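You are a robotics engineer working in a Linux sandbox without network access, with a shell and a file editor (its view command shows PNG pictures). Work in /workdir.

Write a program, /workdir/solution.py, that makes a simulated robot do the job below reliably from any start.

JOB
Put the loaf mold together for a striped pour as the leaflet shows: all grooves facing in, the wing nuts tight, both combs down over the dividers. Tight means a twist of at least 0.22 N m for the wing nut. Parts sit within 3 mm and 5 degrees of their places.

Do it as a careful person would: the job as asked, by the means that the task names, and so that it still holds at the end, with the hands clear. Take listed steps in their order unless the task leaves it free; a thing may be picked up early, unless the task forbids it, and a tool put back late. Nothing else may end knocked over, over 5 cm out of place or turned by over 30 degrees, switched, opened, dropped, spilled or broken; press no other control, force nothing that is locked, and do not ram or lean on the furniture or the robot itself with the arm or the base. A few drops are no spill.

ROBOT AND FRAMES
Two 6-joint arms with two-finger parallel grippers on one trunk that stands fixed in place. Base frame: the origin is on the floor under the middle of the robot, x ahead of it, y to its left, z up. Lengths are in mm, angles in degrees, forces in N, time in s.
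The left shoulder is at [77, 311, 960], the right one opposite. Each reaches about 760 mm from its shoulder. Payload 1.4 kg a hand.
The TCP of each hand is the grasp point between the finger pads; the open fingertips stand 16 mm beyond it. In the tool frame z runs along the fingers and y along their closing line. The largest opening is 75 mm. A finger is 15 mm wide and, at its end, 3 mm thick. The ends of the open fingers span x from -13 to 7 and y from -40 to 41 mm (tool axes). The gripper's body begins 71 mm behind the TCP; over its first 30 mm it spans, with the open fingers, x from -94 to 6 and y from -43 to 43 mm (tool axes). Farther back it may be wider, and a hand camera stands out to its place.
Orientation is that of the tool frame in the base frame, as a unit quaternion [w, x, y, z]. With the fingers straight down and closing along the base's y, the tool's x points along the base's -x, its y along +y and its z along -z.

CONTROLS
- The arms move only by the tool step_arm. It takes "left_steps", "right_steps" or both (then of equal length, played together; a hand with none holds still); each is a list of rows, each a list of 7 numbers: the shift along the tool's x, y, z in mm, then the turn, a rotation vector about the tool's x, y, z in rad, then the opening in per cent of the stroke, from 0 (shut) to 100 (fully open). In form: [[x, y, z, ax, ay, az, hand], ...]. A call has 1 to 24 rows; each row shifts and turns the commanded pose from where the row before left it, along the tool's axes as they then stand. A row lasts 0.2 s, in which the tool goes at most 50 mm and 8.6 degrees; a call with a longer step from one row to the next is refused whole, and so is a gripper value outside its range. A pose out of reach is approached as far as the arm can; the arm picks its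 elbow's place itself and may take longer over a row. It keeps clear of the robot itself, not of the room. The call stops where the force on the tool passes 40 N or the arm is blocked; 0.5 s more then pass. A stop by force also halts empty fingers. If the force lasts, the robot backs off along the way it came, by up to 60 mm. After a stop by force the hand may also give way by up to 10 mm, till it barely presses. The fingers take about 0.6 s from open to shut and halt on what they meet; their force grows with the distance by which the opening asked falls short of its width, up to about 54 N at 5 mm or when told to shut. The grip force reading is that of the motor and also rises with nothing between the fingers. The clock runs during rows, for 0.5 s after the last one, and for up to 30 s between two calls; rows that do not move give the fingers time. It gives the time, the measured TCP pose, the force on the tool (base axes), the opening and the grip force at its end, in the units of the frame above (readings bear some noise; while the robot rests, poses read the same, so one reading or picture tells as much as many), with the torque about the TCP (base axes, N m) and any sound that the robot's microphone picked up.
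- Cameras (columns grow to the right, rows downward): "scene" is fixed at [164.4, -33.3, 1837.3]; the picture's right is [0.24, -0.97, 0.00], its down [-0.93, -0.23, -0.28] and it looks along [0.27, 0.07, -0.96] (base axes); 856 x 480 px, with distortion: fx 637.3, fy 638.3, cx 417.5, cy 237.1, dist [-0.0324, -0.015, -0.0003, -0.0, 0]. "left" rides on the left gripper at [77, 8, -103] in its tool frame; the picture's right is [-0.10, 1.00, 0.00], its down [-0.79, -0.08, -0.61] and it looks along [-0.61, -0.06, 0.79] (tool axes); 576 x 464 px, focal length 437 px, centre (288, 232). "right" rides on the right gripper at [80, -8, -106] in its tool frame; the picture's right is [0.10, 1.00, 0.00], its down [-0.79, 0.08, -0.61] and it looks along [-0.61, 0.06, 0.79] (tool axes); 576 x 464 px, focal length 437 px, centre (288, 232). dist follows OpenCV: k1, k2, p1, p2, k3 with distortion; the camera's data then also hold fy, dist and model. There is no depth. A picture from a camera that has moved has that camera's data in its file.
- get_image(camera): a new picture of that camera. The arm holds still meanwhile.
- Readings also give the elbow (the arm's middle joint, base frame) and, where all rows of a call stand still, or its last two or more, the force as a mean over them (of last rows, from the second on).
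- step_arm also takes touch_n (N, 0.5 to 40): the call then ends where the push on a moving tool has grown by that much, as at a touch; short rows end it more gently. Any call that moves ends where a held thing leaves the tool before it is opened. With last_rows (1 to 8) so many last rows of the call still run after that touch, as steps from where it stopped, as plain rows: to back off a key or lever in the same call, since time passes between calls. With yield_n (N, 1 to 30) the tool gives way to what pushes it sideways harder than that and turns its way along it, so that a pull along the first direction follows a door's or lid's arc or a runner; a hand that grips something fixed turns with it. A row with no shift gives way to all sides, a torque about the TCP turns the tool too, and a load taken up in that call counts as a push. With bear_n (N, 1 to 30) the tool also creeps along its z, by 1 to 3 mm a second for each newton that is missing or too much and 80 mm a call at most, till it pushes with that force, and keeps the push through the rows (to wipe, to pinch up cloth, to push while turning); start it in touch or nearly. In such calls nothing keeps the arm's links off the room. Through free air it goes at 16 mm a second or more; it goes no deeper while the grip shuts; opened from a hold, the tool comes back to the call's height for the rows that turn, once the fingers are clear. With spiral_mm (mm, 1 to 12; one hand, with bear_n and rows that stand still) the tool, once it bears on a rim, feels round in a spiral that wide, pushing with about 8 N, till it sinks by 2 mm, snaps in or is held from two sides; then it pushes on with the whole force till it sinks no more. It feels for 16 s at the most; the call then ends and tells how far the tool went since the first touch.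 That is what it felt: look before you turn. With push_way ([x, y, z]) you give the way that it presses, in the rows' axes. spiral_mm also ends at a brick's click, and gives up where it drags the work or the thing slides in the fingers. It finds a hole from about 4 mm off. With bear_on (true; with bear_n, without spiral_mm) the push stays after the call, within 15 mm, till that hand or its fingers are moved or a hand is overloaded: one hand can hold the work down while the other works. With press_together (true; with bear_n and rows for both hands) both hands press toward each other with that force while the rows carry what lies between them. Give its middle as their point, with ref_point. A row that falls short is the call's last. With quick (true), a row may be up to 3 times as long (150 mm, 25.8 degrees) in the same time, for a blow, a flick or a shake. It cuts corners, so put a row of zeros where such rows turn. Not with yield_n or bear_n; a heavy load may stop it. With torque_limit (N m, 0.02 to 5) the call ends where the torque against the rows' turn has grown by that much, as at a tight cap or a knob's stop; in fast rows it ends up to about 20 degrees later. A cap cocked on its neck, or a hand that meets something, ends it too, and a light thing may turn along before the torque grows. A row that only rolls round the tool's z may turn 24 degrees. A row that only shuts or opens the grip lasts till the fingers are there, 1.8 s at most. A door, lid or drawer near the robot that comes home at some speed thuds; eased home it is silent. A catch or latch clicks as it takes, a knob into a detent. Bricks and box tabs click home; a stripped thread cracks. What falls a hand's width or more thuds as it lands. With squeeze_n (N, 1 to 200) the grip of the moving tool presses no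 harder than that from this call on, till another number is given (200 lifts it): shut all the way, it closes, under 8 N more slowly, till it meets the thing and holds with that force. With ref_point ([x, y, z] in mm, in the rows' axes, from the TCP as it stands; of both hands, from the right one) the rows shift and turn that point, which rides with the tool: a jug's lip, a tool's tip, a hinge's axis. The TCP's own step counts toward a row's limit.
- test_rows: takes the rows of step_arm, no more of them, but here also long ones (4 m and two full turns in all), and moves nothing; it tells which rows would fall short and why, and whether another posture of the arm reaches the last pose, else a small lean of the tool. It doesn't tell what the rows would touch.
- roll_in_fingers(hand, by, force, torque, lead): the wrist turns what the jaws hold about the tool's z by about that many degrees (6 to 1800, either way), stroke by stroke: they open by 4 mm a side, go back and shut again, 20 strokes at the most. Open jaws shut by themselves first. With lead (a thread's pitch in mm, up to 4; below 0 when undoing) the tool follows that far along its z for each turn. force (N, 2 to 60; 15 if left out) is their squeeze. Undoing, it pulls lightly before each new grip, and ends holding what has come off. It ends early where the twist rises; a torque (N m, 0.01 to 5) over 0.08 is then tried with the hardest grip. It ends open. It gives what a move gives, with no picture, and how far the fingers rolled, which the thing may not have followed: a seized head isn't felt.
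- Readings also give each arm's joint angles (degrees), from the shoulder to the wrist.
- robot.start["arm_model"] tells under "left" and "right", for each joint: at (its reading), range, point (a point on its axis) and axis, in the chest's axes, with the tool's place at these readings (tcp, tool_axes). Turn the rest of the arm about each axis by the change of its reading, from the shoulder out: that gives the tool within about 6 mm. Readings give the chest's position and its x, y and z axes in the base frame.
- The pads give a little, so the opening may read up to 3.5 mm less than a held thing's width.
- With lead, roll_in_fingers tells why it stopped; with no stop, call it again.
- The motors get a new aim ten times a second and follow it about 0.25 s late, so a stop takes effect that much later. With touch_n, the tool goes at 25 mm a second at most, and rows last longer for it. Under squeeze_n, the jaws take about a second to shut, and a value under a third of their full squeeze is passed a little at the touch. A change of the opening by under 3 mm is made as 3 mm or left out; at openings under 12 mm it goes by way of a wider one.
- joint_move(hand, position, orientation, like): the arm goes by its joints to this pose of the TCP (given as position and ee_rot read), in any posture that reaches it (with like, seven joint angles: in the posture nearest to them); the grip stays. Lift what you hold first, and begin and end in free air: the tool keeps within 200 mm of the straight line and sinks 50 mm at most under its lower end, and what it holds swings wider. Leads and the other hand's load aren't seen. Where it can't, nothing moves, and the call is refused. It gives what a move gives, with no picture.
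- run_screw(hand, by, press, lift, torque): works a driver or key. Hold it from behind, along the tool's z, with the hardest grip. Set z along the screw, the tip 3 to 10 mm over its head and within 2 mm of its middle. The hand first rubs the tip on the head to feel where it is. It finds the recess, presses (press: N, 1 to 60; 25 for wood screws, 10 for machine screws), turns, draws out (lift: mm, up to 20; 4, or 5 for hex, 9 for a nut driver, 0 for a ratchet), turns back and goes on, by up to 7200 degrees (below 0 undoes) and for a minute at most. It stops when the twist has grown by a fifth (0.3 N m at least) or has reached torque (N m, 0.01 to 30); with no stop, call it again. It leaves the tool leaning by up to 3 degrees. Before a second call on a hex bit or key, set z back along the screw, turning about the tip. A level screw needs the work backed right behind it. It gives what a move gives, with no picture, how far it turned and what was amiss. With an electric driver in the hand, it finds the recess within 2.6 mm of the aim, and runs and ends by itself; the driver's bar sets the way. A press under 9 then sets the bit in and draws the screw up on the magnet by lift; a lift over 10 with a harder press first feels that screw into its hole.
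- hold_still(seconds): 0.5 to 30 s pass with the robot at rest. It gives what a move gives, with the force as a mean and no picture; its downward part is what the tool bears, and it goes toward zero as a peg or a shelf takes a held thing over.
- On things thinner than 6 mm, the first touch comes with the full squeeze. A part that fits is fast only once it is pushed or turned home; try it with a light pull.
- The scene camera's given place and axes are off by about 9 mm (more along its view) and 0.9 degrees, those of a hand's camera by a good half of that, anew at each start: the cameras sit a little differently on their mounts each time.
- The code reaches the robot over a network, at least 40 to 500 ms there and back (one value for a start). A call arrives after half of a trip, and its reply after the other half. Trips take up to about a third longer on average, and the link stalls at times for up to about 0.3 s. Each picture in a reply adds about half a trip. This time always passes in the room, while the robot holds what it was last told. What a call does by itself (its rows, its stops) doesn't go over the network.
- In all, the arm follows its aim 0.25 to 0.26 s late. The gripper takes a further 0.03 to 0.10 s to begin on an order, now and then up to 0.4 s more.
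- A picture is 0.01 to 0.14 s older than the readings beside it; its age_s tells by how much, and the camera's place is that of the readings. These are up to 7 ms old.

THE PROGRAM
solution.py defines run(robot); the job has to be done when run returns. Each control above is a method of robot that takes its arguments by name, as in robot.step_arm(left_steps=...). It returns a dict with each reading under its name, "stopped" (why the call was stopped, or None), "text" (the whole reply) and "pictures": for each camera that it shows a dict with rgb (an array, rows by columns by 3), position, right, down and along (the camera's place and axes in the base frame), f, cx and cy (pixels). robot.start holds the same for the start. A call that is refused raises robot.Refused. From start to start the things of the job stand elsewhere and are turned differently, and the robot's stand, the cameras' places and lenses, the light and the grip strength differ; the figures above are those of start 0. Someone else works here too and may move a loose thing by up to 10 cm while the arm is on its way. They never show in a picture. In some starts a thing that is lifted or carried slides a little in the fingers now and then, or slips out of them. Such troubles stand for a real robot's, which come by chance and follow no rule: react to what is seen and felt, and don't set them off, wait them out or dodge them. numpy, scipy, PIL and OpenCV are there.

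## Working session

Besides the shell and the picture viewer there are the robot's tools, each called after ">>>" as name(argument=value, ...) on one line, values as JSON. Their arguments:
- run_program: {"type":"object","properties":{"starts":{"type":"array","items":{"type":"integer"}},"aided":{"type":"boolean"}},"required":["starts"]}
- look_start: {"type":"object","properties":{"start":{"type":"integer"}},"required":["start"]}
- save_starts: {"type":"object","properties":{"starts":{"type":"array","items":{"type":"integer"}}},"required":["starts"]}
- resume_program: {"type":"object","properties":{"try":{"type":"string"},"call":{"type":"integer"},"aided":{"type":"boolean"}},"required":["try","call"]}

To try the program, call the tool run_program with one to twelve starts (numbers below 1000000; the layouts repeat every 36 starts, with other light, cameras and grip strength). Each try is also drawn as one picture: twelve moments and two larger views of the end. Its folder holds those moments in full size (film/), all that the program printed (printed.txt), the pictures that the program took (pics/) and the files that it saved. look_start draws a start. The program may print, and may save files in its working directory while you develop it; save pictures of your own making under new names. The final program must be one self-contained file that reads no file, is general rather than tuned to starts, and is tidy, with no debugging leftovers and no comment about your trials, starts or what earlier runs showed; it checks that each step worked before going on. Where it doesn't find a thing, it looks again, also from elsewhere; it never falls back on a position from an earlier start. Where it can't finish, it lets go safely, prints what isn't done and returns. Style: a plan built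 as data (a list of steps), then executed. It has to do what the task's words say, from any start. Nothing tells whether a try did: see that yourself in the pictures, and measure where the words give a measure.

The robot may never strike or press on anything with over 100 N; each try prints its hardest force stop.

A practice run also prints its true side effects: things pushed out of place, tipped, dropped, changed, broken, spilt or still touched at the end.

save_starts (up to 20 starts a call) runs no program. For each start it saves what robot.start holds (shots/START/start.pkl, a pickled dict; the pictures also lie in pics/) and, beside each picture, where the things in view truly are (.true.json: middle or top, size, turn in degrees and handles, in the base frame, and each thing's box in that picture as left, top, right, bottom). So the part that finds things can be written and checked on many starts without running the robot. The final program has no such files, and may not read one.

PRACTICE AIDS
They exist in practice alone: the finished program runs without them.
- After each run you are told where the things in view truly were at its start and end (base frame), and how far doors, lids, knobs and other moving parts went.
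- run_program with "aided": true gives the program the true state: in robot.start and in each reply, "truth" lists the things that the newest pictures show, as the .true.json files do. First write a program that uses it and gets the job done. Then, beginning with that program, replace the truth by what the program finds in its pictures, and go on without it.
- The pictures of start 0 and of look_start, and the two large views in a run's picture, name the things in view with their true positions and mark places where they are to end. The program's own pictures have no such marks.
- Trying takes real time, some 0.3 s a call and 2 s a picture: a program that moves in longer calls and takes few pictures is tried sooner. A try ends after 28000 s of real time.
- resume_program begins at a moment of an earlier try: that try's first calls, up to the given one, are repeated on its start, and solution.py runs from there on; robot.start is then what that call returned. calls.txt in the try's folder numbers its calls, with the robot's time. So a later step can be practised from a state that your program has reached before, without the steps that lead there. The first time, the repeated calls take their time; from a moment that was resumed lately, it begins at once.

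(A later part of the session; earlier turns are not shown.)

```bash
cd /workdir; cat src/c_fit.py src/d_belief.py
```

```text
# ---------------------------------------------------------------- pictures

CHROMA = {'white': (0.0, 0.0), 'wood': (0.19, -0.30), 'blue': (-0.25, 0.22), 'teal': (-0.70, 0.04),
          'pink': (0.46, 0.17), 'yellow': (0.16, -0.85)}
CHROMA_SPREAD = {'white': 0.07, 'wood': 0.08, 'blue': 0.09, 'teal': 0.19, 'pink': 0.16, 'yellow': 0.19}


def camera_frame(picture):
    R = np.column_stack([picture['right'], picture['down'], picture['along']])
    return frame(Rotation.from_matrix(R).as_matrix(), picture['position'])


def log_chroma(image):
    v = np.log(image + 8)
    return v[..., 0] - v[..., 1], v[..., 2] - v[..., 1]


def colour_cast(rgb):
    """The camera's tint, from where the wood and the neutral surfaces lie in chroma."""
    small = cv2.blur(rgb[..., :3].astype(np.float32), (5, 5))[::4, ::4]
    a, b = log_chroma(small[small.max(-1) > 45])
    hist = np.histogram2d(a, b, 120, [[-0.6, 0.6], [-0.7, 0.5]])[0]
    hist = np.sqrt(cv2.GaussianBlur(hist, (0, 0), 2.0))
    best = (-1.0, 0.0, 0.0)
    for i in range(-12, 19):
        for j in range(-20, 13):
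            score = sum(w * hist[int(round(CHROMA[c][0] * 100)) + 60 + i, int(round(CHROMA[c][1] * 100)) + 70 + j]
                        for c, w in (('white', 2.0), ('wood', 1.0), ('blue', 0.3)))
            best = max(best, (score, i / 100, j / 100))
    return np.array(best[1:])


class Lens:
    """The geometry of a picture taken by `camera`."""

    def __init__(self, picture, camera):
        self.camera = camera
        self.f = np.array([picture['f'], picture.get('fy') or picture['f']])
        self.centre = np.array([picture['cx'], picture['cy']]) - 0.5
        self.size = np.array(picture['rgb'].shape[1::-1])

    @property
    def T(self):
        return self.camera.T

    def pixels(self, points):
        """Pixels of points given in the camera's frame."""
        return points[..., :2] / np.maximum(points[..., 2:], 1.0) * self.f + self.centre

    def project(self, points):
        return self.pixels(apply(inv(self.T), points))

    def inside(self, uv, margin=2):
        return ((uv >= margin) & (uv <= self.size - 1 - margin)).all(-1)

    def shows(self, points, margin=2):
        return self.inside(self.project(points), margin) & ((points - self.T[:3, 3]) @ self.T[:3, 2] > 30)

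    def on_level(self, uv, z):
        """Where the rays through these pixels meet the horizontal plane at z."""
        xy = (np.asarray(uv, float) - self.centre) / self.f
        T = self.T
        d = np.concatenate([xy, np.ones_like(xy[..., :1])], -1) @ T[:3, :3].T
        return T[:3, 3] + d * (z - T[2, 3]) / np.minimum(d[..., 2:], -1e-3)


class View(Lens):
    """A picture, with each pixel's share in every colour class."""

    def __init__(self, picture, camera, cast):
        super().__init__(picture, camera)
        self.rgb = np.ascontiguousarray(picture['rgb'][..., :3])
        if picture.get('dist') is not None:
            lens = np.array([[self.f[0], 0, self.centre[0]], [0, self.f[1], self.centre[1]], [0, 0, 1]])
            self.rgb = cv2.undistort(self.rgb, lens, np.array(picture['dist'], float))
        self.smooth = cv2.GaussianBlur(self.rgb.astype(np.float32), (0, 0), 0.6)
        a, b = log_chroma(cv2.GaussianBlur(self.smooth, (0, 0), 0.6))
        a, b = a - np.float32(cast[0]), b - np.float32(cast[1])
        like = {c: np.exp(-1.5 * np.sqrt(((a - u) ** 2 + (b - v) ** 2) / CHROMA_SPREAD[c] ** 2 + 1)) + np.float32(1e-9)
                for c, (u, v) in CHROMA.items()}
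        total = sum(like.values())
        self.share = {c: v / total for c, v in like.items()}
        bright = np.maximum(np.maximum(self.smooth[..., 0], self.smooth[..., 1]), self.smooth[..., 2])
        limit = np.float32(0.5 * np.percentile(bright[::4, ::4], 85) + 1)
        light = 1 / (1 + np.exp(np.clip(10 * (limit - bright) / limit, -20, 20)))
        neutral = self.share['white']
        self.share.update(metal=neutral, white=neutral * light, dark=neutral * (1 - light))


def lookup(image, uv):
    flat = uv.astype(np.float32).reshape(-1, 2)
    rows = np.zeros((len(flat) // 1024 + 1, 1024, 2), np.float32)
    rows.reshape(-1, 2)[:len(flat)] = flat
    out = cv2.remap(image, rows, None, cv2.INTER_LINEAR, borderMode=cv2.BORDER_REPLICATE)
    return out.reshape(-1, *image.shape[2:])[:len(flat)].reshape(uv.shape[:-1] + image.shape[2:])


def ray_spans(boxes, origin, direction):
    inverse_direction = 1 / np.where(np.abs(direction) < 1e-9, 1e-9, direction)[:, None]
    t0 = (boxes[None, :, 0] - origin[:, None]) * inverse_direction
    t1 = (boxes[None, :, 1] - origin[:, None]) * inverse_direction
    lo, hi = np.minimum(t0, t1), np.maximum(t0, t1)
    return (np.maximum(np.maximum(lo[..., 0], lo[..., 1]), lo[..., 2]),
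            np.minimum(np.minimum(hi[..., 0], hi[..., 1]), hi[..., 2]))


def sight(points, eye, solids, colour=None):
    """Which points the (shape, pose) solids hide from the eye, and which have that colour behind them."""
    hidden, backed = np.zeros(len(points), bool), np.zeros(len(points), bool)
    way = eye - points
    length = np.linalg.norm(way, axis=1)
    way = way / length[:, None]
    for shape, T in solids:
        R = T[:3, :3]
        p, d = (points - T[:3, 3]) @ R, way @ R
        near, far = ray_spans(shape.bounds[None], p, d)
        hit = np.flatnonzero(far[:, 0] > near[:, 0])
        if len(hit):
            near, far = ray_spans(shape.boxes, p[hit], d[hit])
            hidden[hit] |= ((far > np.maximum(near, 0) + 0.6) & (near < length[hit, None] - 35)).any(1)
            if shape.colour == colour:
                backed[hit] |= (np.minimum(far, -1) > near).any(1)
    return hidden, backed


# ---------------------------------------------------------------- fitting outlines

SPACING = 5.0
PEAKS = 5


def outline(shape, eye):
    """Edges, their face normals and whether they belong to a bare metal rod, as seen from the eye."""
    corner = shape.normals.sum(1)
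    way = eye - shape.edges.mean(1)
    tangent_point = np.cross(shape.edges[:, 1] - shape.edges[:, 0], way)
    tangent_point *= np.sign((tangent_point * corner).sum(1))[:, None]
    crease = (np.einsum('ijk,ik->ij', shape.normals, way) > 0).all(1)
    bulge = np.where(crease[:, None], corner, tangent_point)
    bulge = bulge / (np.linalg.norm(bulge, axis=1, keepdims=True) + 1e-9) - corner
    square = np.abs((shape.normals[:, 0] * shape.normals[:, 1]).sum(1)) < 0.01
    edges, normals = [shape.edges + (shape.rounding * bulge * square[:, None])[:, None]], [shape.normals]
    for x, y, z0, z1, r in shape.rods:
        toward = unit([eye[0] - x, eye[1] - y, 0])
        for s in BOTH:
            side = s * np.array([-toward[1], toward[0], 0])
            edges.append(np.array([[[x, y, z0], [x, y, z1]]]) + side * r)
            normals.append(np.array([[side + toward, side - toward]]) * math.sqrt(0.5))
    edges = np.concatenate(edges)
    return edges, np.concatenate(normals), np.arange(len(edges)) >= len(shape.edges)


class Trace:
    """The points along a shape's edges that a view shows, and how they move in it with the shape's pose."""

    def __init__(self, view, shape, T, solids, spacing=SPACING):
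        self.view, self.shape, self.count, self.seen = view, shape, 0, 0.0
        camera = view.T
        to_camera = inv(camera) @ T
        eye = inv(to_camera)[:3, 3]
        edges, normals, rod = outline(shape, eye)
        way = eye - edges.mean(1)
        facing = np.einsum('ijk,ik->ij', normals, way) > 0
        span = edges[:, 1] - edges[:, 0]
        distance = np.maximum(np.linalg.norm(way, axis=1), 60)
        n = np.ceil(np.linalg.norm(span, axis=1) * view.f[0] / distance / spacing).astype(int) * facing.any(1)
        e = np.repeat(np.arange(len(n)), n)
        along = (np.arange(len(e)) - np.repeat(np.cumsum(n) - n, n) + 0.5) / n[e]
        P = edges[e, 0] + span[e] * along[:, None]
        Q = apply(to_camera, P)
        uv = view.pixels(Q)
        step = view.pixels(Q + (span[e] / n[e, None]) @ to_camera[:3, :3].T) - uv
        size = np.linalg.norm(step, axis=1)
        keep = np.flatnonzero((Q[:, 2] > 30) & view.inside(uv, 3) & (size * n[e] > 1.5))
        if not len(keep):
            return
        proud = apply(T, P[keep] + normals[e[keep]].sum(1) * shape.rounding)
        own = [] if shape.colour == 'dark' else [(shape, T)]
        hidden, backed = sight(proud, camera[:3, 3], own + solids, shape.colour)
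        keep, backed = keep[~hidden], backed[~hidden]
        if not len(keep):
            return
        e, P, Q, uv, size = e[keep], P[keep], Q[keep], uv[keep], size[keep]
        self.tangent = step[keep] / size[:, None]
        across = np.column_stack([-self.tangent[:, 1], self.tangent[:, 0]])
        outward = view.pixels(Q + normals[e].sum(1) @ to_camera[:3, :3].T * 0.2) - uv
        across *= np.where((outward * across).sum(1) < 0, -1, 1)[:, None]
        self.count, self.edge, self.points, self.uv, self.across = len(e), e, P, uv, across
        self.rod = rod[e] & (shape.colour != 'metal')
        self.contour = ~facing[e].all(1) & ~backed & ~self.rod
        self.width = np.minimum(size * n[e] / 4, 1.8)
        underside = (normals[e] @ T[2, :3]).min(1) < -0.9
        self.weight = np.minimum(1, size / SPACING) * np.where(self.rod, 0.6, 1) * np.where(underside, 0.3, 1)
        self.seen, self.scale = float(self.weight.sum()), float(np.median(Q[:, 2]) / view.f[0])
        g = across * view.f / Q[:, 2:]
        g = np.column_stack([g, -(g * Q[:, :2]).sum(1) / Q[:, 2]]) @ to_camera[:3, :3]
        self.J = np.hstack([g, np.cross(P, g)])

    def doubt(self, S):
        """By how many pixels the edges may be off for a pose with this covariance."""
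        return float(np.sqrt(np.percentile(((self.J @ S) * self.J).sum(1), 85)))

    def probe(self, reach):
        """Find the picture's edges within reach across each point."""
        view = self.view
        t = np.arange(-reach - 3, reach + 4, dtype=float)
        line = self.uv[:, None] + self.across[:, None] * t[None, :, None]
        side = (self.tangent * self.width[:, None])[:, None]
        colour = (lookup(view.smooth, line - side) + lookup(view.smooth, line) + lookup(view.smooth, line + side)) / 3
        slope = np.linalg.norm(colour[:, 2:] - colour[:, :-2], axis=-1)
        contrast = slope[:, 2:-2] / (colour[:, 3:-3].mean(-1) + 40)
        a, b, c = slope[:, 1:-3], slope[:, 2:-2], slope[:, 3:-1]
        strength = contrast ** 2 / (contrast ** 2 + 0.09 ** 2) * ((b >= a) & (b > c)) * view.inside(line[:, 3:-3])
        own = lookup(view.share[self.shape.colour], line)
        inner, outer = own[:, 1:-5], own[:, 5:-1]
        gate = np.where(self.contour[:, None], inner * (1 - 0.7 * outer), np.maximum(inner, outer))
        strength *= np.where(self.rod[:, None], 0.6, 0.45 + 0.4 * gate if self.shape.colour == 'metal' else 0.1 + 0.9 * gate)
        place = t[3:-3] + np.clip(0.5 * (a - c) / np.minimum(a - 2 * b + c, -1e-6), -0.5, 0.5)
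        best = np.argsort(-strength, axis=1)[:, :PEAKS]
        self.offsets, self.strengths = np.take_along_axis(place, best, 1), np.take_along_axis(strength, best, 1)

    def likeness(self, x, blur):
        return self.strengths * np.exp(-0.5 * ((self.offsets - (self.J @ x)[:, None]) / blur) ** 2)

    def settle(self, x, mean, H, blurs, weight):
        """Slide the pose onto the nearest edges; gives it and what the edges tell about it."""
        for blur in blurs:
            like = self.likeness(x, blur)
            total = like.sum(1)
            aim = (like * self.offsets).sum(1) / (total + 1e-12)
            w = weight * total / (total + 0.04) / max(blur, 1.0) ** 2
            information = (self.J.T * w) @ self.J
            x = np.linalg.solve(H + information, H @ mean + self.J.T @ (w * aim))
        return x, information

    def search(self, mean, S, H, reach):
        """Draw poses from the belief and settle the most promising ones."""
        rng = np.random.default_rng(0)
        some = rng.permutation(self.count)[:300]
        draws = mean + rng.normal(size=(40 * reach, 6)) @ np.linalg.cholesky(S).T
        blur = max(1.5, reach / 10)
        t = np.arange(-reach - 1, reach + 2)
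        profile = (self.strengths[some, :, None] * np.exp(-0.5 * ((self.offsets[some, :, None] - t) / blur) ** 2)).max(1)
        index = np.clip(np.rint(draws @ self.J[some].T).astype(int) + reach + 1, 0, len(t) - 1)
        score = (profile * self.weight[some, None])[np.arange(len(some)), index].sum(1)
        blurs = np.repeat(np.geomspace(blur * 1.3, 1.3, 4), 2)
        ends = [self.settle(x, mean, H, blurs, self.weight)[0] for x in [np.zeros(6), *draws[np.argsort(-score)[:6]]]]
        return max(ends, key=lambda x: self.weight @ np.log1p(self.likeness(x, 1.5).sum(1) / 0.15) - (x - mean) @ H @ (x - mean))

    def support(self, x=np.zeros(6)):
        """Per point, how well an edge of the picture lies under it."""
        return (np.minimum(self.strengths / 0.25, 1) * (np.abs(self.offsets - (self.J @ x)[:, None]) < 1.3)).max(1)


class Match:
    """The pose near T, within the covariance S, at which a shape's edges lie on the picture's."""

    def __init__(self, view, shape, T, S, solids, trace=None):
        self.T, self.support, self.seen = T, 0.0, 0.0
        trace = trace or Trace(view, shape, T, solids)
        if not trace.count:
            return
        H = np.linalg.inv(S)
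        reach = int(min(60, 3 * trace.doubt(S) + 3))
        while trace.count and reach > 6:
            trace.probe(reach)
            self.T = self.T @ untwist(trace.search(twist(inv(self.T) @ T), S, H, reach))
            trace, reach = Trace(view, shape, self.T, solids), reach * 2 // 5
        if not trace.count:
            return
        trace.probe(5)
        # The points of one edge share its error, so a long edge counts for less than their sum.
        weight = trace.weight / (1 + 0.08 * np.bincount(trace.edge, trace.weight))[trace.edge]
        x, self.information = trace.settle(np.zeros(6), twist(inv(self.T) @ T), H, (2, 1.5, 1.2, 1, 1, 0.8, 0.7, 0.7), weight)
        self.T = self.T @ untwist(x)
        self.shift = twist(inv(T) @ self.T)
        self.surprise = float(self.shift @ H @ self.shift)
        self.seen, self.support = trace.seen, float(trace.weight @ trace.support(x) / trace.seen)


def face_points(shape, eye, count=160):
    """Points spread over the faces of a shape that look toward the eye."""
    rng = np.random.default_rng(1)
    size = shape.boxes[:, 1] - shape.boxes[:, 0]
    way = eye - shape.boxes.mean(1)
    area = (size.prod(1)[:, None] / size * np.abs(way) / np.linalg.norm(way, axis=1, keepdims=True)).ravel()
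    box, axis = np.divmod(rng.choice(len(area), count, p=area / area.sum()), 3)
    share = rng.uniform(0.1, 0.9, (count, 3))
    share[np.arange(count), axis] = way[box, axis] > 0
    return shape.boxes[box, 0] + share * size[box]


def presence(view, shape, T, solids):
    """How much of the shape's visible surface has its colour, and which share of that surface is visible."""
    eye = view.T[:3, 3]
    points = apply(T, face_points(shape, apply(inv(T), eye)))
    uv = view.project(points)
    shown = view.shows(points) & ~sight(points, eye, solids)[0]
    if not shown.any():
        return 0.0, 0.0
    colour = 'metal' if shape.colour == 'white' else shape.colour
    return float(lookup(view.share[colour], uv[shown]).mean()), float(shown.mean())


# ---------------------------------------------------------------- what is believed about the world

class Thing:
    """A part, a board or a camera, placed in the world or on a parent."""

    size = 6

    def __init__(self, kind, local, parent=None):
        self.kind, self.shape, self.local, self.parent = kind, SHAPES.get(kind), local, parent
        self.sightings = self.misses = self.failures = 0
        self.seat = self.nominal = None

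    @property
    def T(self):
        return self.local if self.parent is None else self.parent.T @ self.local

    @property
    def middle(self):
        return apply(self.T, self.shape.middle)

    @property
    def held(self):
        return isinstance(self.parent, Tool)

    def nudge(self, x):
        self.local = self.local @ untwist(x)

    def play(self, mm, degrees):
        """Covariance of a slip between the pads, or of a shift on what the thing stands on."""
        if self.held:
            firm = 0.6 if self.kind == 'nut' else 0.08
            return spread(mm * np.array([1, 0.1, 1]), degrees * np.array([firm, 1, firm]), inv(self.local) @ frame(None, 5 * Z))
        if self.kind == 'nut' and self.T[2, 2] < 0.8:
            return spread(mm * np.array([1, 0.2, 1]), degrees * np.array([1, 1, 1.5]), frame(None, 5 * Z))
        return spread(mm * np.array([1, 1, 0.05]), degrees * np.array([0.05, 0.05, 1]), frame(self.T[:3, :3].T, self.shape.middle))


class Tool:
    """A hand's true frame: its joint readings, corrected by a model of the arm's errors."""

    size = 28
    OFFSET, PLAY, SAG, STAND, FINGERS = slice(0, 6), slice(6, 12), slice(12, 16), slice(16, 22), slice(22, 28)
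    PLAY_SPREAD = 0.12
    SPREAD = np.concatenate([[1, 1.2, 1.2, 2, 2, 2.5], [PLAY_SPREAD] * 6, [0.04, 0.06, 0.3, 0.4],
                             [7, 5, 5], np.radians([0.3, 0.5, 0.3]), [1.5] * 3, np.radians([0.4] * 3)])

    def __init__(self, hand, q):
        self.hand, self.q, self.load, self.parent = hand, q, 0.0, None
        self.errors = np.zeros(self.size)
        self.errors[self.SAG] = 0.05, 0.08, 0.4, 0.5
        self.nudge(0)

    def nudge(self, x):
        self.errors = self.errors + x
        self.stand = frame(None, shoulder(self.hand)) @ untwist(self.errors[self.STAND]) @ frame(None, -shoulder(self.hand))
        self.fingers = untwist(self.errors[self.FINGERS])
        self.T = self.place(self.q)

    def torques(self, q):
        """Rough gravity torques in N m on the second to the fifth joint."""
        a = np.radians(q)
        pitch, yaw = a[1] + a[2] + a[3] - math.pi, a[4] - math.pi / 2
        hand = 0.65 + 1.7 * self.load
        wrist = -(1.0 + 0.7 * self.load + hand * math.cos(yaw)) * math.sin(pitch) + 0.1
        elbow = wrist + (4.5 + 2.5 * self.load) * math.sin(a[1] + a[2] - FORE_BEND)
        return np.array([elbow + (7.6 + 2.6 * self.load) * math.sin(a[1]), elbow, wrist, -hand * math.sin(yaw) * math.cos(pitch)])

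    def bend(self, q):
        bend = self.errors[self.OFFSET] + self.errors[self.PLAY]
        bend[1:5] += self.errors[self.SAG] * self.torques(q)
        return bend

    def bent(self, q):
        return q + self.bend(q + self.bend(q))

    def place(self, q):
        """The true tool frame at these joint readings."""
        return self.stand @ forward(self.hand, self.bent(q)) @ self.fingers

    def solve(self, T):
        """The joint readings at which the tool truly stands at T, or None."""
        bent = inverse(self.hand, inv(self.stand) @ T @ inv(self.fingers))
        return None if bent is None else bent - self.bend(bent)

    def basis(self):
        """How the tool frame moves with each error."""
        bent = self.bent(self.q)
        T, points, axes = chain(self.hand, bent)
        joints = np.radians(np.vstack([(np.cross(axes, T[:3, 3] - points) @ T[:3, :3]).T, (axes @ T[:3, :3]).T]))
        stand = adjoint(inv(T) @ frame(None, shoulder(self.hand)))
        return np.hstack([joints, joints, joints[:, 1:5] * self.torques(bent), stand, np.eye(6)])


class Belief:
    """A Kalman filter over the arms' errors, the cameras' mounts and the poses of all things."""

    def __init__(self):
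        self.nodes, self.P = [], np.zeros((0, 0))

    def slot(self, node):
        start = sum(n.size for n in self.nodes[:self.nodes.index(node)])
        return slice(start, start + node.size)

    def add(self, node, S):
        self.nodes.append(node)
        self.P = np.pad(self.P, (0, node.size))
        self.loosen(node, S)
        return node

    def remove(self, node):
        slot = self.slot(node)
        self.P = np.delete(np.delete(self.P, slot, 0), slot, 1)
        self.nodes.remove(node)

    def loosen(self, node, S):
        slot = self.slot(node)
        self.P[slot, slot] += S

    def put(self, thing, local, parent, S):
        """Forget where a thing was; it now stands at `local` on `parent`."""
        slot = self.slot(thing)
        self.P[slot], self.P[:, slot] = 0, 0
        self.P[slot, slot] = S
        thing.local, thing.parent, thing.misses = local, parent, 0

    def follow(self, tool, q):
        """Joints that have moved take up their play anew."""
        kept = np.exp(-np.abs(q - tool.q) / 1.5)
        start = self.slot(tool).start
        offset, play = start + np.arange(6), start + 6 + np.arange(6)
        self.P[play] *= kept[:, None]
        self.P[:, play] *= kept
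        self.P[play, play] += (1 - kept ** 2) * Tool.PLAY_SPREAD ** 2
        self.P[offset, offset] += (1 - kept) ** 4 * 0.02 ** 2
        tool.errors[Tool.PLAY] *= kept
        tool.q = q
        tool.nudge(0)

    def jacobian(self, node):
        C = np.zeros((6, len(self.P)))
        if isinstance(node, Tool):
            C[:, self.slot(node)] = node.basis()
            return C
        if node.parent is not None:
            C = adjoint(inv(node.local)) @ self.jacobian(node.parent)
        if node in self.nodes:
            C[:, self.slot(node)] = np.eye(6)
        return C

    def relative(self, node, anchor):
        """How a node's pose in the anchor's frame moves with the state."""
        return self.jacobian(node) - adjoint(inv(node.T) @ anchor.T) @ self.jacobian(anchor)

    def covariance(self, node, anchor):
        C = self.relative(node, anchor)
        return C @ self.P @ C.T

    def absorb(self, C, S, shift, information):
        """Take in a pose that was fitted under the covariance S of the function C of the state."""
        PC = self.P @ C.T
        x = PC @ np.linalg.solve(S, shift)
        self.P -= PC @ information @ np.linalg.solve(np.eye(6) + S @ information, PC.T)
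        self.P = (self.P + self.P.T) / 2
        for node in self.nodes:
            node.nudge(x[self.slot(node)])

    def measure(self, view, thing, solids, trace):
        """Fit a thing in a view; gives the match and a function that takes it in."""
        C = self.relative(thing, view.camera)
        floor = spread(0.3 * trace.scale, 0.05, frame(None, trace.points.mean(0)))
        S = C @ self.P @ C.T + floor
        found = Match(view, thing.shape, thing.T, S, solids, trace)
        return found, lambda: self.absorb(C, S, found.shift, found.information)
```

```bash
cd /workdir; cat src/e_space.py src/f_cell.py
```

```text
# ---------------------------------------------------------------- free space

STAND = np.array([[[-75, -415, 808], [166, 415, 896]], [[-70, -45, 896], [15, 45, 1400]], [[-110, -150, 1330], [90, 150, 1600]]], float)
NEXT, AFTER = [1, 2, 0], [2, 0, 1]


def placed(boxes, T):
    """Boxes as rows of centre, half size and axes."""
    return np.hstack([apply(T, boxes.mean(1)), (boxes[:, 1] - boxes[:, 0]) / 2, np.tile(T[:3, :3].ravel(), (len(boxes), 1))])


def tops(rows):
    return rows[:, 2] + (np.abs(rows[:, 12:]) * rows[:, 3:6]).sum(1)


def separation(A, B, enough=40.0):
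    """The least distance between two sets of boxes, up to `enough`; below 0 they overlap."""
    Rb = B[:, 6:].reshape(-1, 3, 3)
    outside = np.maximum(np.abs((A[None, :, :3] - B[:, None, :3]) @ Rb) - B[:, None, 3:6], 0)
    j, i = np.nonzero(np.sqrt((outside ** 2).sum(-1)) - np.sqrt((A[:, 3:6] ** 2).sum(1)) < enough)
    if not len(i):
        return enough
    Ra, a, b = A[i, 6:].reshape(-1, 3, 3), A[i, 3:6, None], B[j, None, 3:6]
    R = Ra.transpose(0, 2, 1) @ Rb[j]
    t = Ra.transpose(0, 2, 1) @ (B[j, :3] - A[i, :3])[..., None]
    Q = np.abs(R)
    faces_a = np.abs(t[..., 0]) - a[..., 0] - (Q * b).sum(2)
    faces_b = np.abs((t * R).sum(1)) - b[:, 0] - (Q * a).sum(1)
    crossed = (np.abs(t[:, AFTER] * R[:, NEXT] - t[:, NEXT] * R[:, AFTER]) - a[:, NEXT] * Q[:, AFTER] - a[:, AFTER] * Q[:, NEXT]
               - b[..., NEXT] * Q[..., AFTER] - b[..., AFTER] * Q[..., NEXT] - 0.01) / np.sqrt(np.maximum(1 - R ** 2, 1e-6))
    return min(enough, float(np.maximum(np.maximum(faces_a, faces_b).max(1), crossed.max((1, 2))).min()))


class Table:
    """The table top, found as the rectangle that holds the most wood. Walls stand behind it and to its right."""

    SIZE, CELL, LOW = np.array([700, 1260]), 5, np.array([100, -820])

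    def __init__(self):
        x, y = np.meshgrid(np.arange(self.LOW[0], 1140, self.CELL), np.arange(self.LOW[1], 900, self.CELL), indexing='ij')
        self.points = np.stack([x, y, np.full(x.shape, TABLE)], -1)
        self.wood, self.near, self.right = np.zeros(x.shape, np.float32), None, None

    def add(self, view, weight):
        evidence = np.float32(weight * (view.share['wood'] + view.share['blue'] - 0.4))
        self.wood += lookup(evidence, view.project(self.points)) * view.shows(self.points)
        total = cv2.integral(self.wood)
        a, b = self.SIZE // self.CELL
        inside = total[a:, b:] - total[:-a, b:] - total[a:, :-b] + total[:-a, :-b]
        self.near, self.right = self.LOW + self.CELL * (np.array(np.unravel_index(inside.argmax(), inside.shape)) - 0.5)

    def inset(self, points):
        """How far points lie inside the table's edges."""
        p = np.asarray(points)[..., :2] - [self.near, self.right]
        return np.minimum(p, self.SIZE - p).min(-1)

    def boxes(self):
        far, left = np.array([self.near, self.right]) + self.SIZE
        return placed(np.array([[[self.near - 30, self.right, TABLE - 60], [far, left + 30, TABLE]],
                                [[-FAR, self.right - 300, 0], [far, self.right + 5, 2000]],
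                                [[far, self.right, 0], [far + 300, left, 2000]],
                                [[0, left + 130, 0], [far, left + 400, 2000]]]), np.eye(4))


def links(hand, q):
    """Boxes round the shoulder, upper arm, forearm and wrist."""
    _, points, axes = chain(hand, q)
    rows = []
    for a, b, half in ((points[0] - 60 * Z, points[0] + Z, 42), (points[1], points[2], 42), (points[2], points[3], 46), (points[3], points[4], 50)):
        way = unit(b - a)
        R = np.column_stack([np.cross(axes[1], way), axes[1], way])
        rows.append(np.concatenate([(a + b) / 2, [half, half, np.linalg.norm(b - a) / 2 + 35], R.ravel()]))
    return np.array(rows)


class Space:
    """What one arm has to keep clear of."""

    def __init__(self, arm, obstacles):
        self.arm, self.obstacles = arm, obstacles

    def room(self, q, gap, load=None, enough=40.0):
        """Clearance of the whole arm at these joint readings; `load` is a carried (shape, pose in the hand)."""
        T = self.arm.tool.place(q)
        own = links(self.arm.hand, q)
        hand = placed(self.arm.hull(gap), T)
        if load is not None:
            hand = np.vstack([hand, placed(load[0].hull, T @ load[1])])
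        return min(separation(np.vstack([hand, own[2:]]), self.obstacles, enough), separation(hand, own[:2], enough) + 10)

    def grazing(self):
        """The same space for fingertips that are meant to come down to the table or a board."""
        rows = self.obstacles.copy()
        rows[tops(rows) < TABLE + BOARD_THICK + 3, 2] -= 4
        return Space(self.arm, rows)

    def fits(self, T, gap, margin):
        q = self.arm.tool.solve(T)
        return slack(q) > 3 and self.room(q, gap, None, margin + 1) > margin

    def route(self, start, goal, gap, load=None, margin=25.0):
        """Joint waypoints from start to goal, or None. Close to either end, less clearance is asked for."""
        tool = self.arm.tool
        ends = [(tool.place(q), self.room(q, gap, load)) for q in (start, goal)]

        def passable(a, b):
            n = int(np.abs(b - a) @ [0.5, 0.5, 0.4, 0.25, 0.2, 0.15]) + 2
            for s in np.random.default_rng(0).permutation(np.linspace(0, 1, n)):
                q = a + s * (b - a)
                T = tool.place(q)
                need = min([margin] + [room - 2 + 0.12 * np.dot(apart(T, end), [1, 1]) for end, room in ends])
                if self.room(q, gap, load, need + 1) < need:
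                    return False
            return True

        nodes = [start, goal]
        for q, (T, _) in zip((start, goal), ends):
            inward = unit((shoulder(self.arm.hand) - T[:3, 3]) * [1, 1, 0])
            for up, back in ((35, 0), (70, 0), (110, 0), (160, 0), (40, 40), (80, 60), (140, 70), (200, 90), (60, -60), (170, -70), (240, -60)):
                nodes.append(tool.solve(shifted(T, up * Z + back * inward)))
        rng = np.random.default_rng(0)
        for extra in (0, 25, 60):
            nodes = [q for q in nodes[2:] + [(start + goal) / 2 + rng.normal([0, -10, -5, 0, 0, 0], [25, 15, 20, 20, 20, 40]) for _ in range(extra)]
                     if slack(q) > 2 and self.room(q, gap, load) > min(margin, ends[0][1] + 5, ends[1][1] + 5)]
            nodes = [start, goal] + nodes
            path = shortest(nodes, passable)
            if path:
                return path
        return None


def shortest(nodes, passable):
    """The shortest chain from the first node to the second; links are tested only when they come up."""
    Q = np.array(nodes) * [1, 1, 1, 0.5, 0.5, 0.25]
    cost = np.linalg.norm(Q[:, None] - Q[None], axis=-1) + 8
    good = set()
    for _ in range(150):
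        distance, before = dijkstra(cost, indices=0, return_predecessors=True)
        if not np.isfinite(distance[1]):
            return None
        order = [1]
        while order[0]:
            order.insert(0, before[order[0]])
        for i, j in zip(order, order[1:]):
            if (i, j) not in good and not passable(nodes[i], nodes[j]):
                cost[i, j] = cost[j, i] = 0
                break
            good.add((i, j))
        else:
            return [nodes[i] for i in order[1:]]
    return None


# ---------------------------------------------------------------- moving and looking

class Trouble(Exception):
    """A step did not go as planned."""


class NoWay(Trouble):
    """No clear route was found."""


def read_frame(reply, hand):
    w, x, y, z = reply[hand + '_ee_rot']
    return frame(Rotation.from_quat([x, y, z, w]).as_matrix(), reply[hand + '_position'])


def read_joints(reply, hand):
    q = inverse(hand, read_frame(reply, hand))
    return np.delete(reply[hand + '_joint angles'], 2) if q is None else q


def scene_view(picture):
    return View(picture, Thing('camera', camera_frame(picture)), colour_cast(picture['rgb']))


class Arm:
    """One arm: where it is, where it was told to be, and what it holds."""

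    DEAD_BAND = np.array([0.2, 0.33, 0.22, 0.18, 0.22, 0.2])
    DROOP = np.array([0, 0.7, 0.7, 0.7, 0.7, 0])

    def __init__(self, hand, start, belief):
        self.hand, self.held, self.hulls = hand, None, {}
        self.tool = belief.add(Tool(hand, read_joints(start, hand)), np.diag(Tool.SPREAD ** 2))
        picture = start['pictures'][hand]
        self.camera = belief.add(Thing('camera', inv(read_frame(start, hand)) @ camera_frame(picture), self.tool), spread(6, 0.3))
        self.casts, self.lens = [colour_cast(picture['rgb'])], Lens(picture, None)
        self.aim, self.opening, self.gap = read_frame(start, hand), STROKE, start[hand + '_finger_gap']

    @property
    def T(self):
        return self.tool.T

    @property
    def q(self):
        return self.tool.q

    @property
    def load(self):
        return None if self.held is None else (self.held.shape, self.held.local)

    def hull(self, gap):
        if round(gap) not in self.hulls:
            self.hulls[round(gap)] = gripper_shape(round(gap), self.camera.local[:3, 3]).hull
        return self.hulls[round(gap)]

    def boxes(self, q=None, gap=None):
        q = self.q if q is None else q
        T = self.tool.place(q)
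        rows = [links(self.hand, q), placed(self.hull(gap or self.gap), T)]
        return np.vstack(rows + ([placed(self.held.shape.hull, T @ self.held.local)] if self.held else []))

    def droop(self, q):
        """By how much the joints hang behind their aim under the load in the hand."""
        T, points, axes = chain(self.hand, q)
        return self.DROOP * self.tool.load * 0.00981 * (np.cross(T[:3, 3] - points, Z) * axes).sum(1)


class Cell:
    """The robot, and what it knows of the table."""

    def __init__(self, robot):
        self.robot, self.belief, self.things = robot, Belief(), []
        self.arms = {hand: Arm(hand, robot.start, self.belief) for hand in SIDE}
        self.reply, self.table, self.rng = robot.start, Table(), np.random.default_rng(0)
        self.clips, self.reserved, self.unseen, self.watched = [], [], np.zeros((0, 15)), False
        self.table.add(scene_view(robot.start['pictures']['scene']), 1.0)

    def other(self, arm):
        return self.arms[OTHER[arm.hand]]

    def all(self, kind):
        return [thing for thing in self.things if thing.kind == kind]

    @property
    def base(self):
        return self.all('base')[0]

    def add(self, thing, S):
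        self.things.append(thing)
        return self.belief.add(thing, S)

    def forget(self, thing):
        self.things.remove(thing)
        self.belief.remove(thing)

    def obstacles(self, without=()):
        rows = [placed(STAND, np.eye(4)), self.table.boxes(), self.unseen, *self.clips]
        rows += [placed(t.shape.hull, t.T) for t in self.things if t not in without and not t.held]
        return np.vstack(rows)

    def space(self, arm, without=(), alone=False):
        """Free space for an arm; `alone` assumes that the other one has made way."""
        rows = self.obstacles(without)
        if not alone:
            rows = np.vstack([rows, self.other(arm).boxes() + np.array([0] * 3 + [8] * 3 + [0] * 9)])
        return Space(arm, rows)

    def send(self, orders, **options):
        """Play lists of (commanded frame, opening in mm), one per arm. Gives the reason for a stop, or None."""
        count = max(len(rows) for rows in orders.values())
        for first in range(0, count, 24):
            steps = {}
            for arm, rows in orders.items():
                steps[arm.hand + '_steps'] = []
                for k in range(first, min(first + 24, count)):
                    T, opening = rows[min(k, len(rows) - 1)]
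                    steps[arm.hand + '_steps'].append([*map(float, twist(inv(arm.aim) @ T)), float(np.clip(opening / STROKE * 100, 0, 100))])
                    arm.aim, arm.opening = T, opening
            self.reply = self.robot.step_arm(**steps, **options)
            for arm in self.arms.values():
                self.belief.follow(arm.tool, read_joints(self.reply, arm.hand))
                arm.gap = self.reply[arm.hand + '_finger_gap']
            if self.reply['stopped']:
                for arm in orders:
                    arm.aim = read_frame(self.reply, arm.hand)
                return self.reply['stopped']
        return None

    def rows_through(self, arm, waypoints, speed, opening=None):
        """Rows along joint waypoints, leading each joint by its dead band and its droop. Also gives the last lead."""
        opening = arm.opening if opening is None else opening
        aim = inverse(arm.hand, arm.aim)
        lead = np.clip(aim - arm.q - arm.droop(arm.q), -arm.DEAD_BAND, arm.DEAD_BAND)
        rows, here = [], arm.q
        for q in waypoints:
            share = np.minimum(np.abs(q - here) / 0.12, 1)
            lead = lead + share * (np.sign(q - here) * arm.DEAD_BAND - lead)
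            goal = q + lead + arm.droop(q)
            rows += [(T, opening) for T in joint_line(arm.hand, aim, goal, speed)]
            aim, here = goal, q
        return rows, lead

    def go(self, plans, speed=35.0, opening=None, free=True, **options):
        """Move arms through their joint waypoints. In `free` air, whatever they miss by corrects later aims."""
        made = {arm: self.rows_through(arm, waypoints, speed, opening) for arm, waypoints in plans.items()}
        stopped = self.send({arm: rows for arm, (rows, _) in made.items()}, **options)
        for arm, (_, lead) in made.items():
            if free and not stopped:
                arm.aim = between(arm.aim, forward(arm.hand, arm.q + lead + arm.droop(arm.q)), 0.6)
        return stopped

    def line(self, arm, T, step=12.0):
        """Joint waypoints on the straight way to a true pose."""
        mm, degrees = apart(arm.T, T)
        n = max(1, math.ceil(max(mm / step, degrees / 6)))
        waypoints = [arm.tool.solve(between(arm.T, T, (k + 1) / n)) for k in range(n)]
        if min(slack(q) for q in waypoints) < 0:
            raise Trouble('a straight move leads out of reach')
        return waypoints

    def slide(self, arm, T, step=12.0, opening=None, free=True, **options):
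        return self.go({arm: self.line(arm, T, step)}, 35.0, opening, free, **options)

    def travel(self, arm, goal, opening=None, without=()):
        """Go round everything to these joint readings."""
        gap = arm.gap if opening is None else max(arm.gap, opening)
        route = self.space(arm, without).route(arm.q, goal, gap, arm.load)
        if route is None:
            raise NoWay(f'no way for the {arm.hand} arm')
        stopped = self.go({arm: route}, 35.0, opening)
        if stopped:
            raise Trouble(f'the {arm.hand} arm stopped: {stopped}')

    def fingers(self, arm, opening, **options):
        return self.send({arm: [(arm.aim, opening)] * 4}, **options)

    def solids(self, but=None):
        solids = [(gripper_shape(arm.gap, None), arm.T) for arm in self.arms.values()]
        return solids + [(t.shape, t.T) for t in self.things if t is not but]

    def picture(self, arm):
        picture = self.robot.get_image(camera=arm.hand)['pictures'][arm.hand]
        if len(arm.casts) < 9:
            arm.casts.append(colour_cast(picture['rgb']))
        return View(picture, arm.camera, np.median(arm.casts, 0))

    def check_mount(self, arm, view):
        """The fingers in the picture tell where the camera truly sits."""
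        fingers = Thing('fingers', np.eye(4), arm.tool)
        fingers.shape = gripper_shape(arm.gap)
        found, take = self.belief.measure(view, fingers, [], Trace(view, fingers.shape, fingers.T, []))
        if found.support > 0.6:
            take()

    def regard(self, view):
        """Fit everything known that the view shows, the plainest first. Gives each thing's match."""
        solids = self.solids()
        traces = {t: Trace(view, t.shape, t.T, [s for s in solids if s[0] is not t.shape or np.abs(s[1] - t.T).max() > 0]) for t in self.things}
        shown = [t for t in self.things if traces[t].seen > 8]
        doubts = {t: traces[t].doubt(self.belief.covariance(t, view.camera)) for t in shown}
        matches = {}
        for thing in sorted(shown, key=lambda t: (doubts[t] + 2) / traces[t].seen):
            solids = self.solids(thing)
            trace = Trace(view, thing.shape, thing.T, solids)
            if trace.seen < 8 + 2 * min(10, trace.doubt(self.belief.covariance(thing, view.camera)) if trace.count else 0):
                continue
            found, take = self.belief.measure(view, thing, solids, trace)
            found.good = found.support > 0.55 and found.surprise < 40
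            if found.good:
                take()
            matches[thing] = found
        return matches

    def look(self, arm):
        return self.regard(self.picture(arm))


def joint_line(hand, a, b, speed):
    """Tool frames between two sets of joint angles, spaced to suit a row."""
    n = 1
    while True:
        frames = [forward(hand, a + (b - a) * k / n) for k in range(n + 1)]
        worst = max(max(mm / speed, degrees / 8) for mm, degrees in map(apart, frames, frames[1:]))
        if worst <= 1:
            return frames[1:]
        n = max(n + 1, int(n * min(worst, 4)))
```

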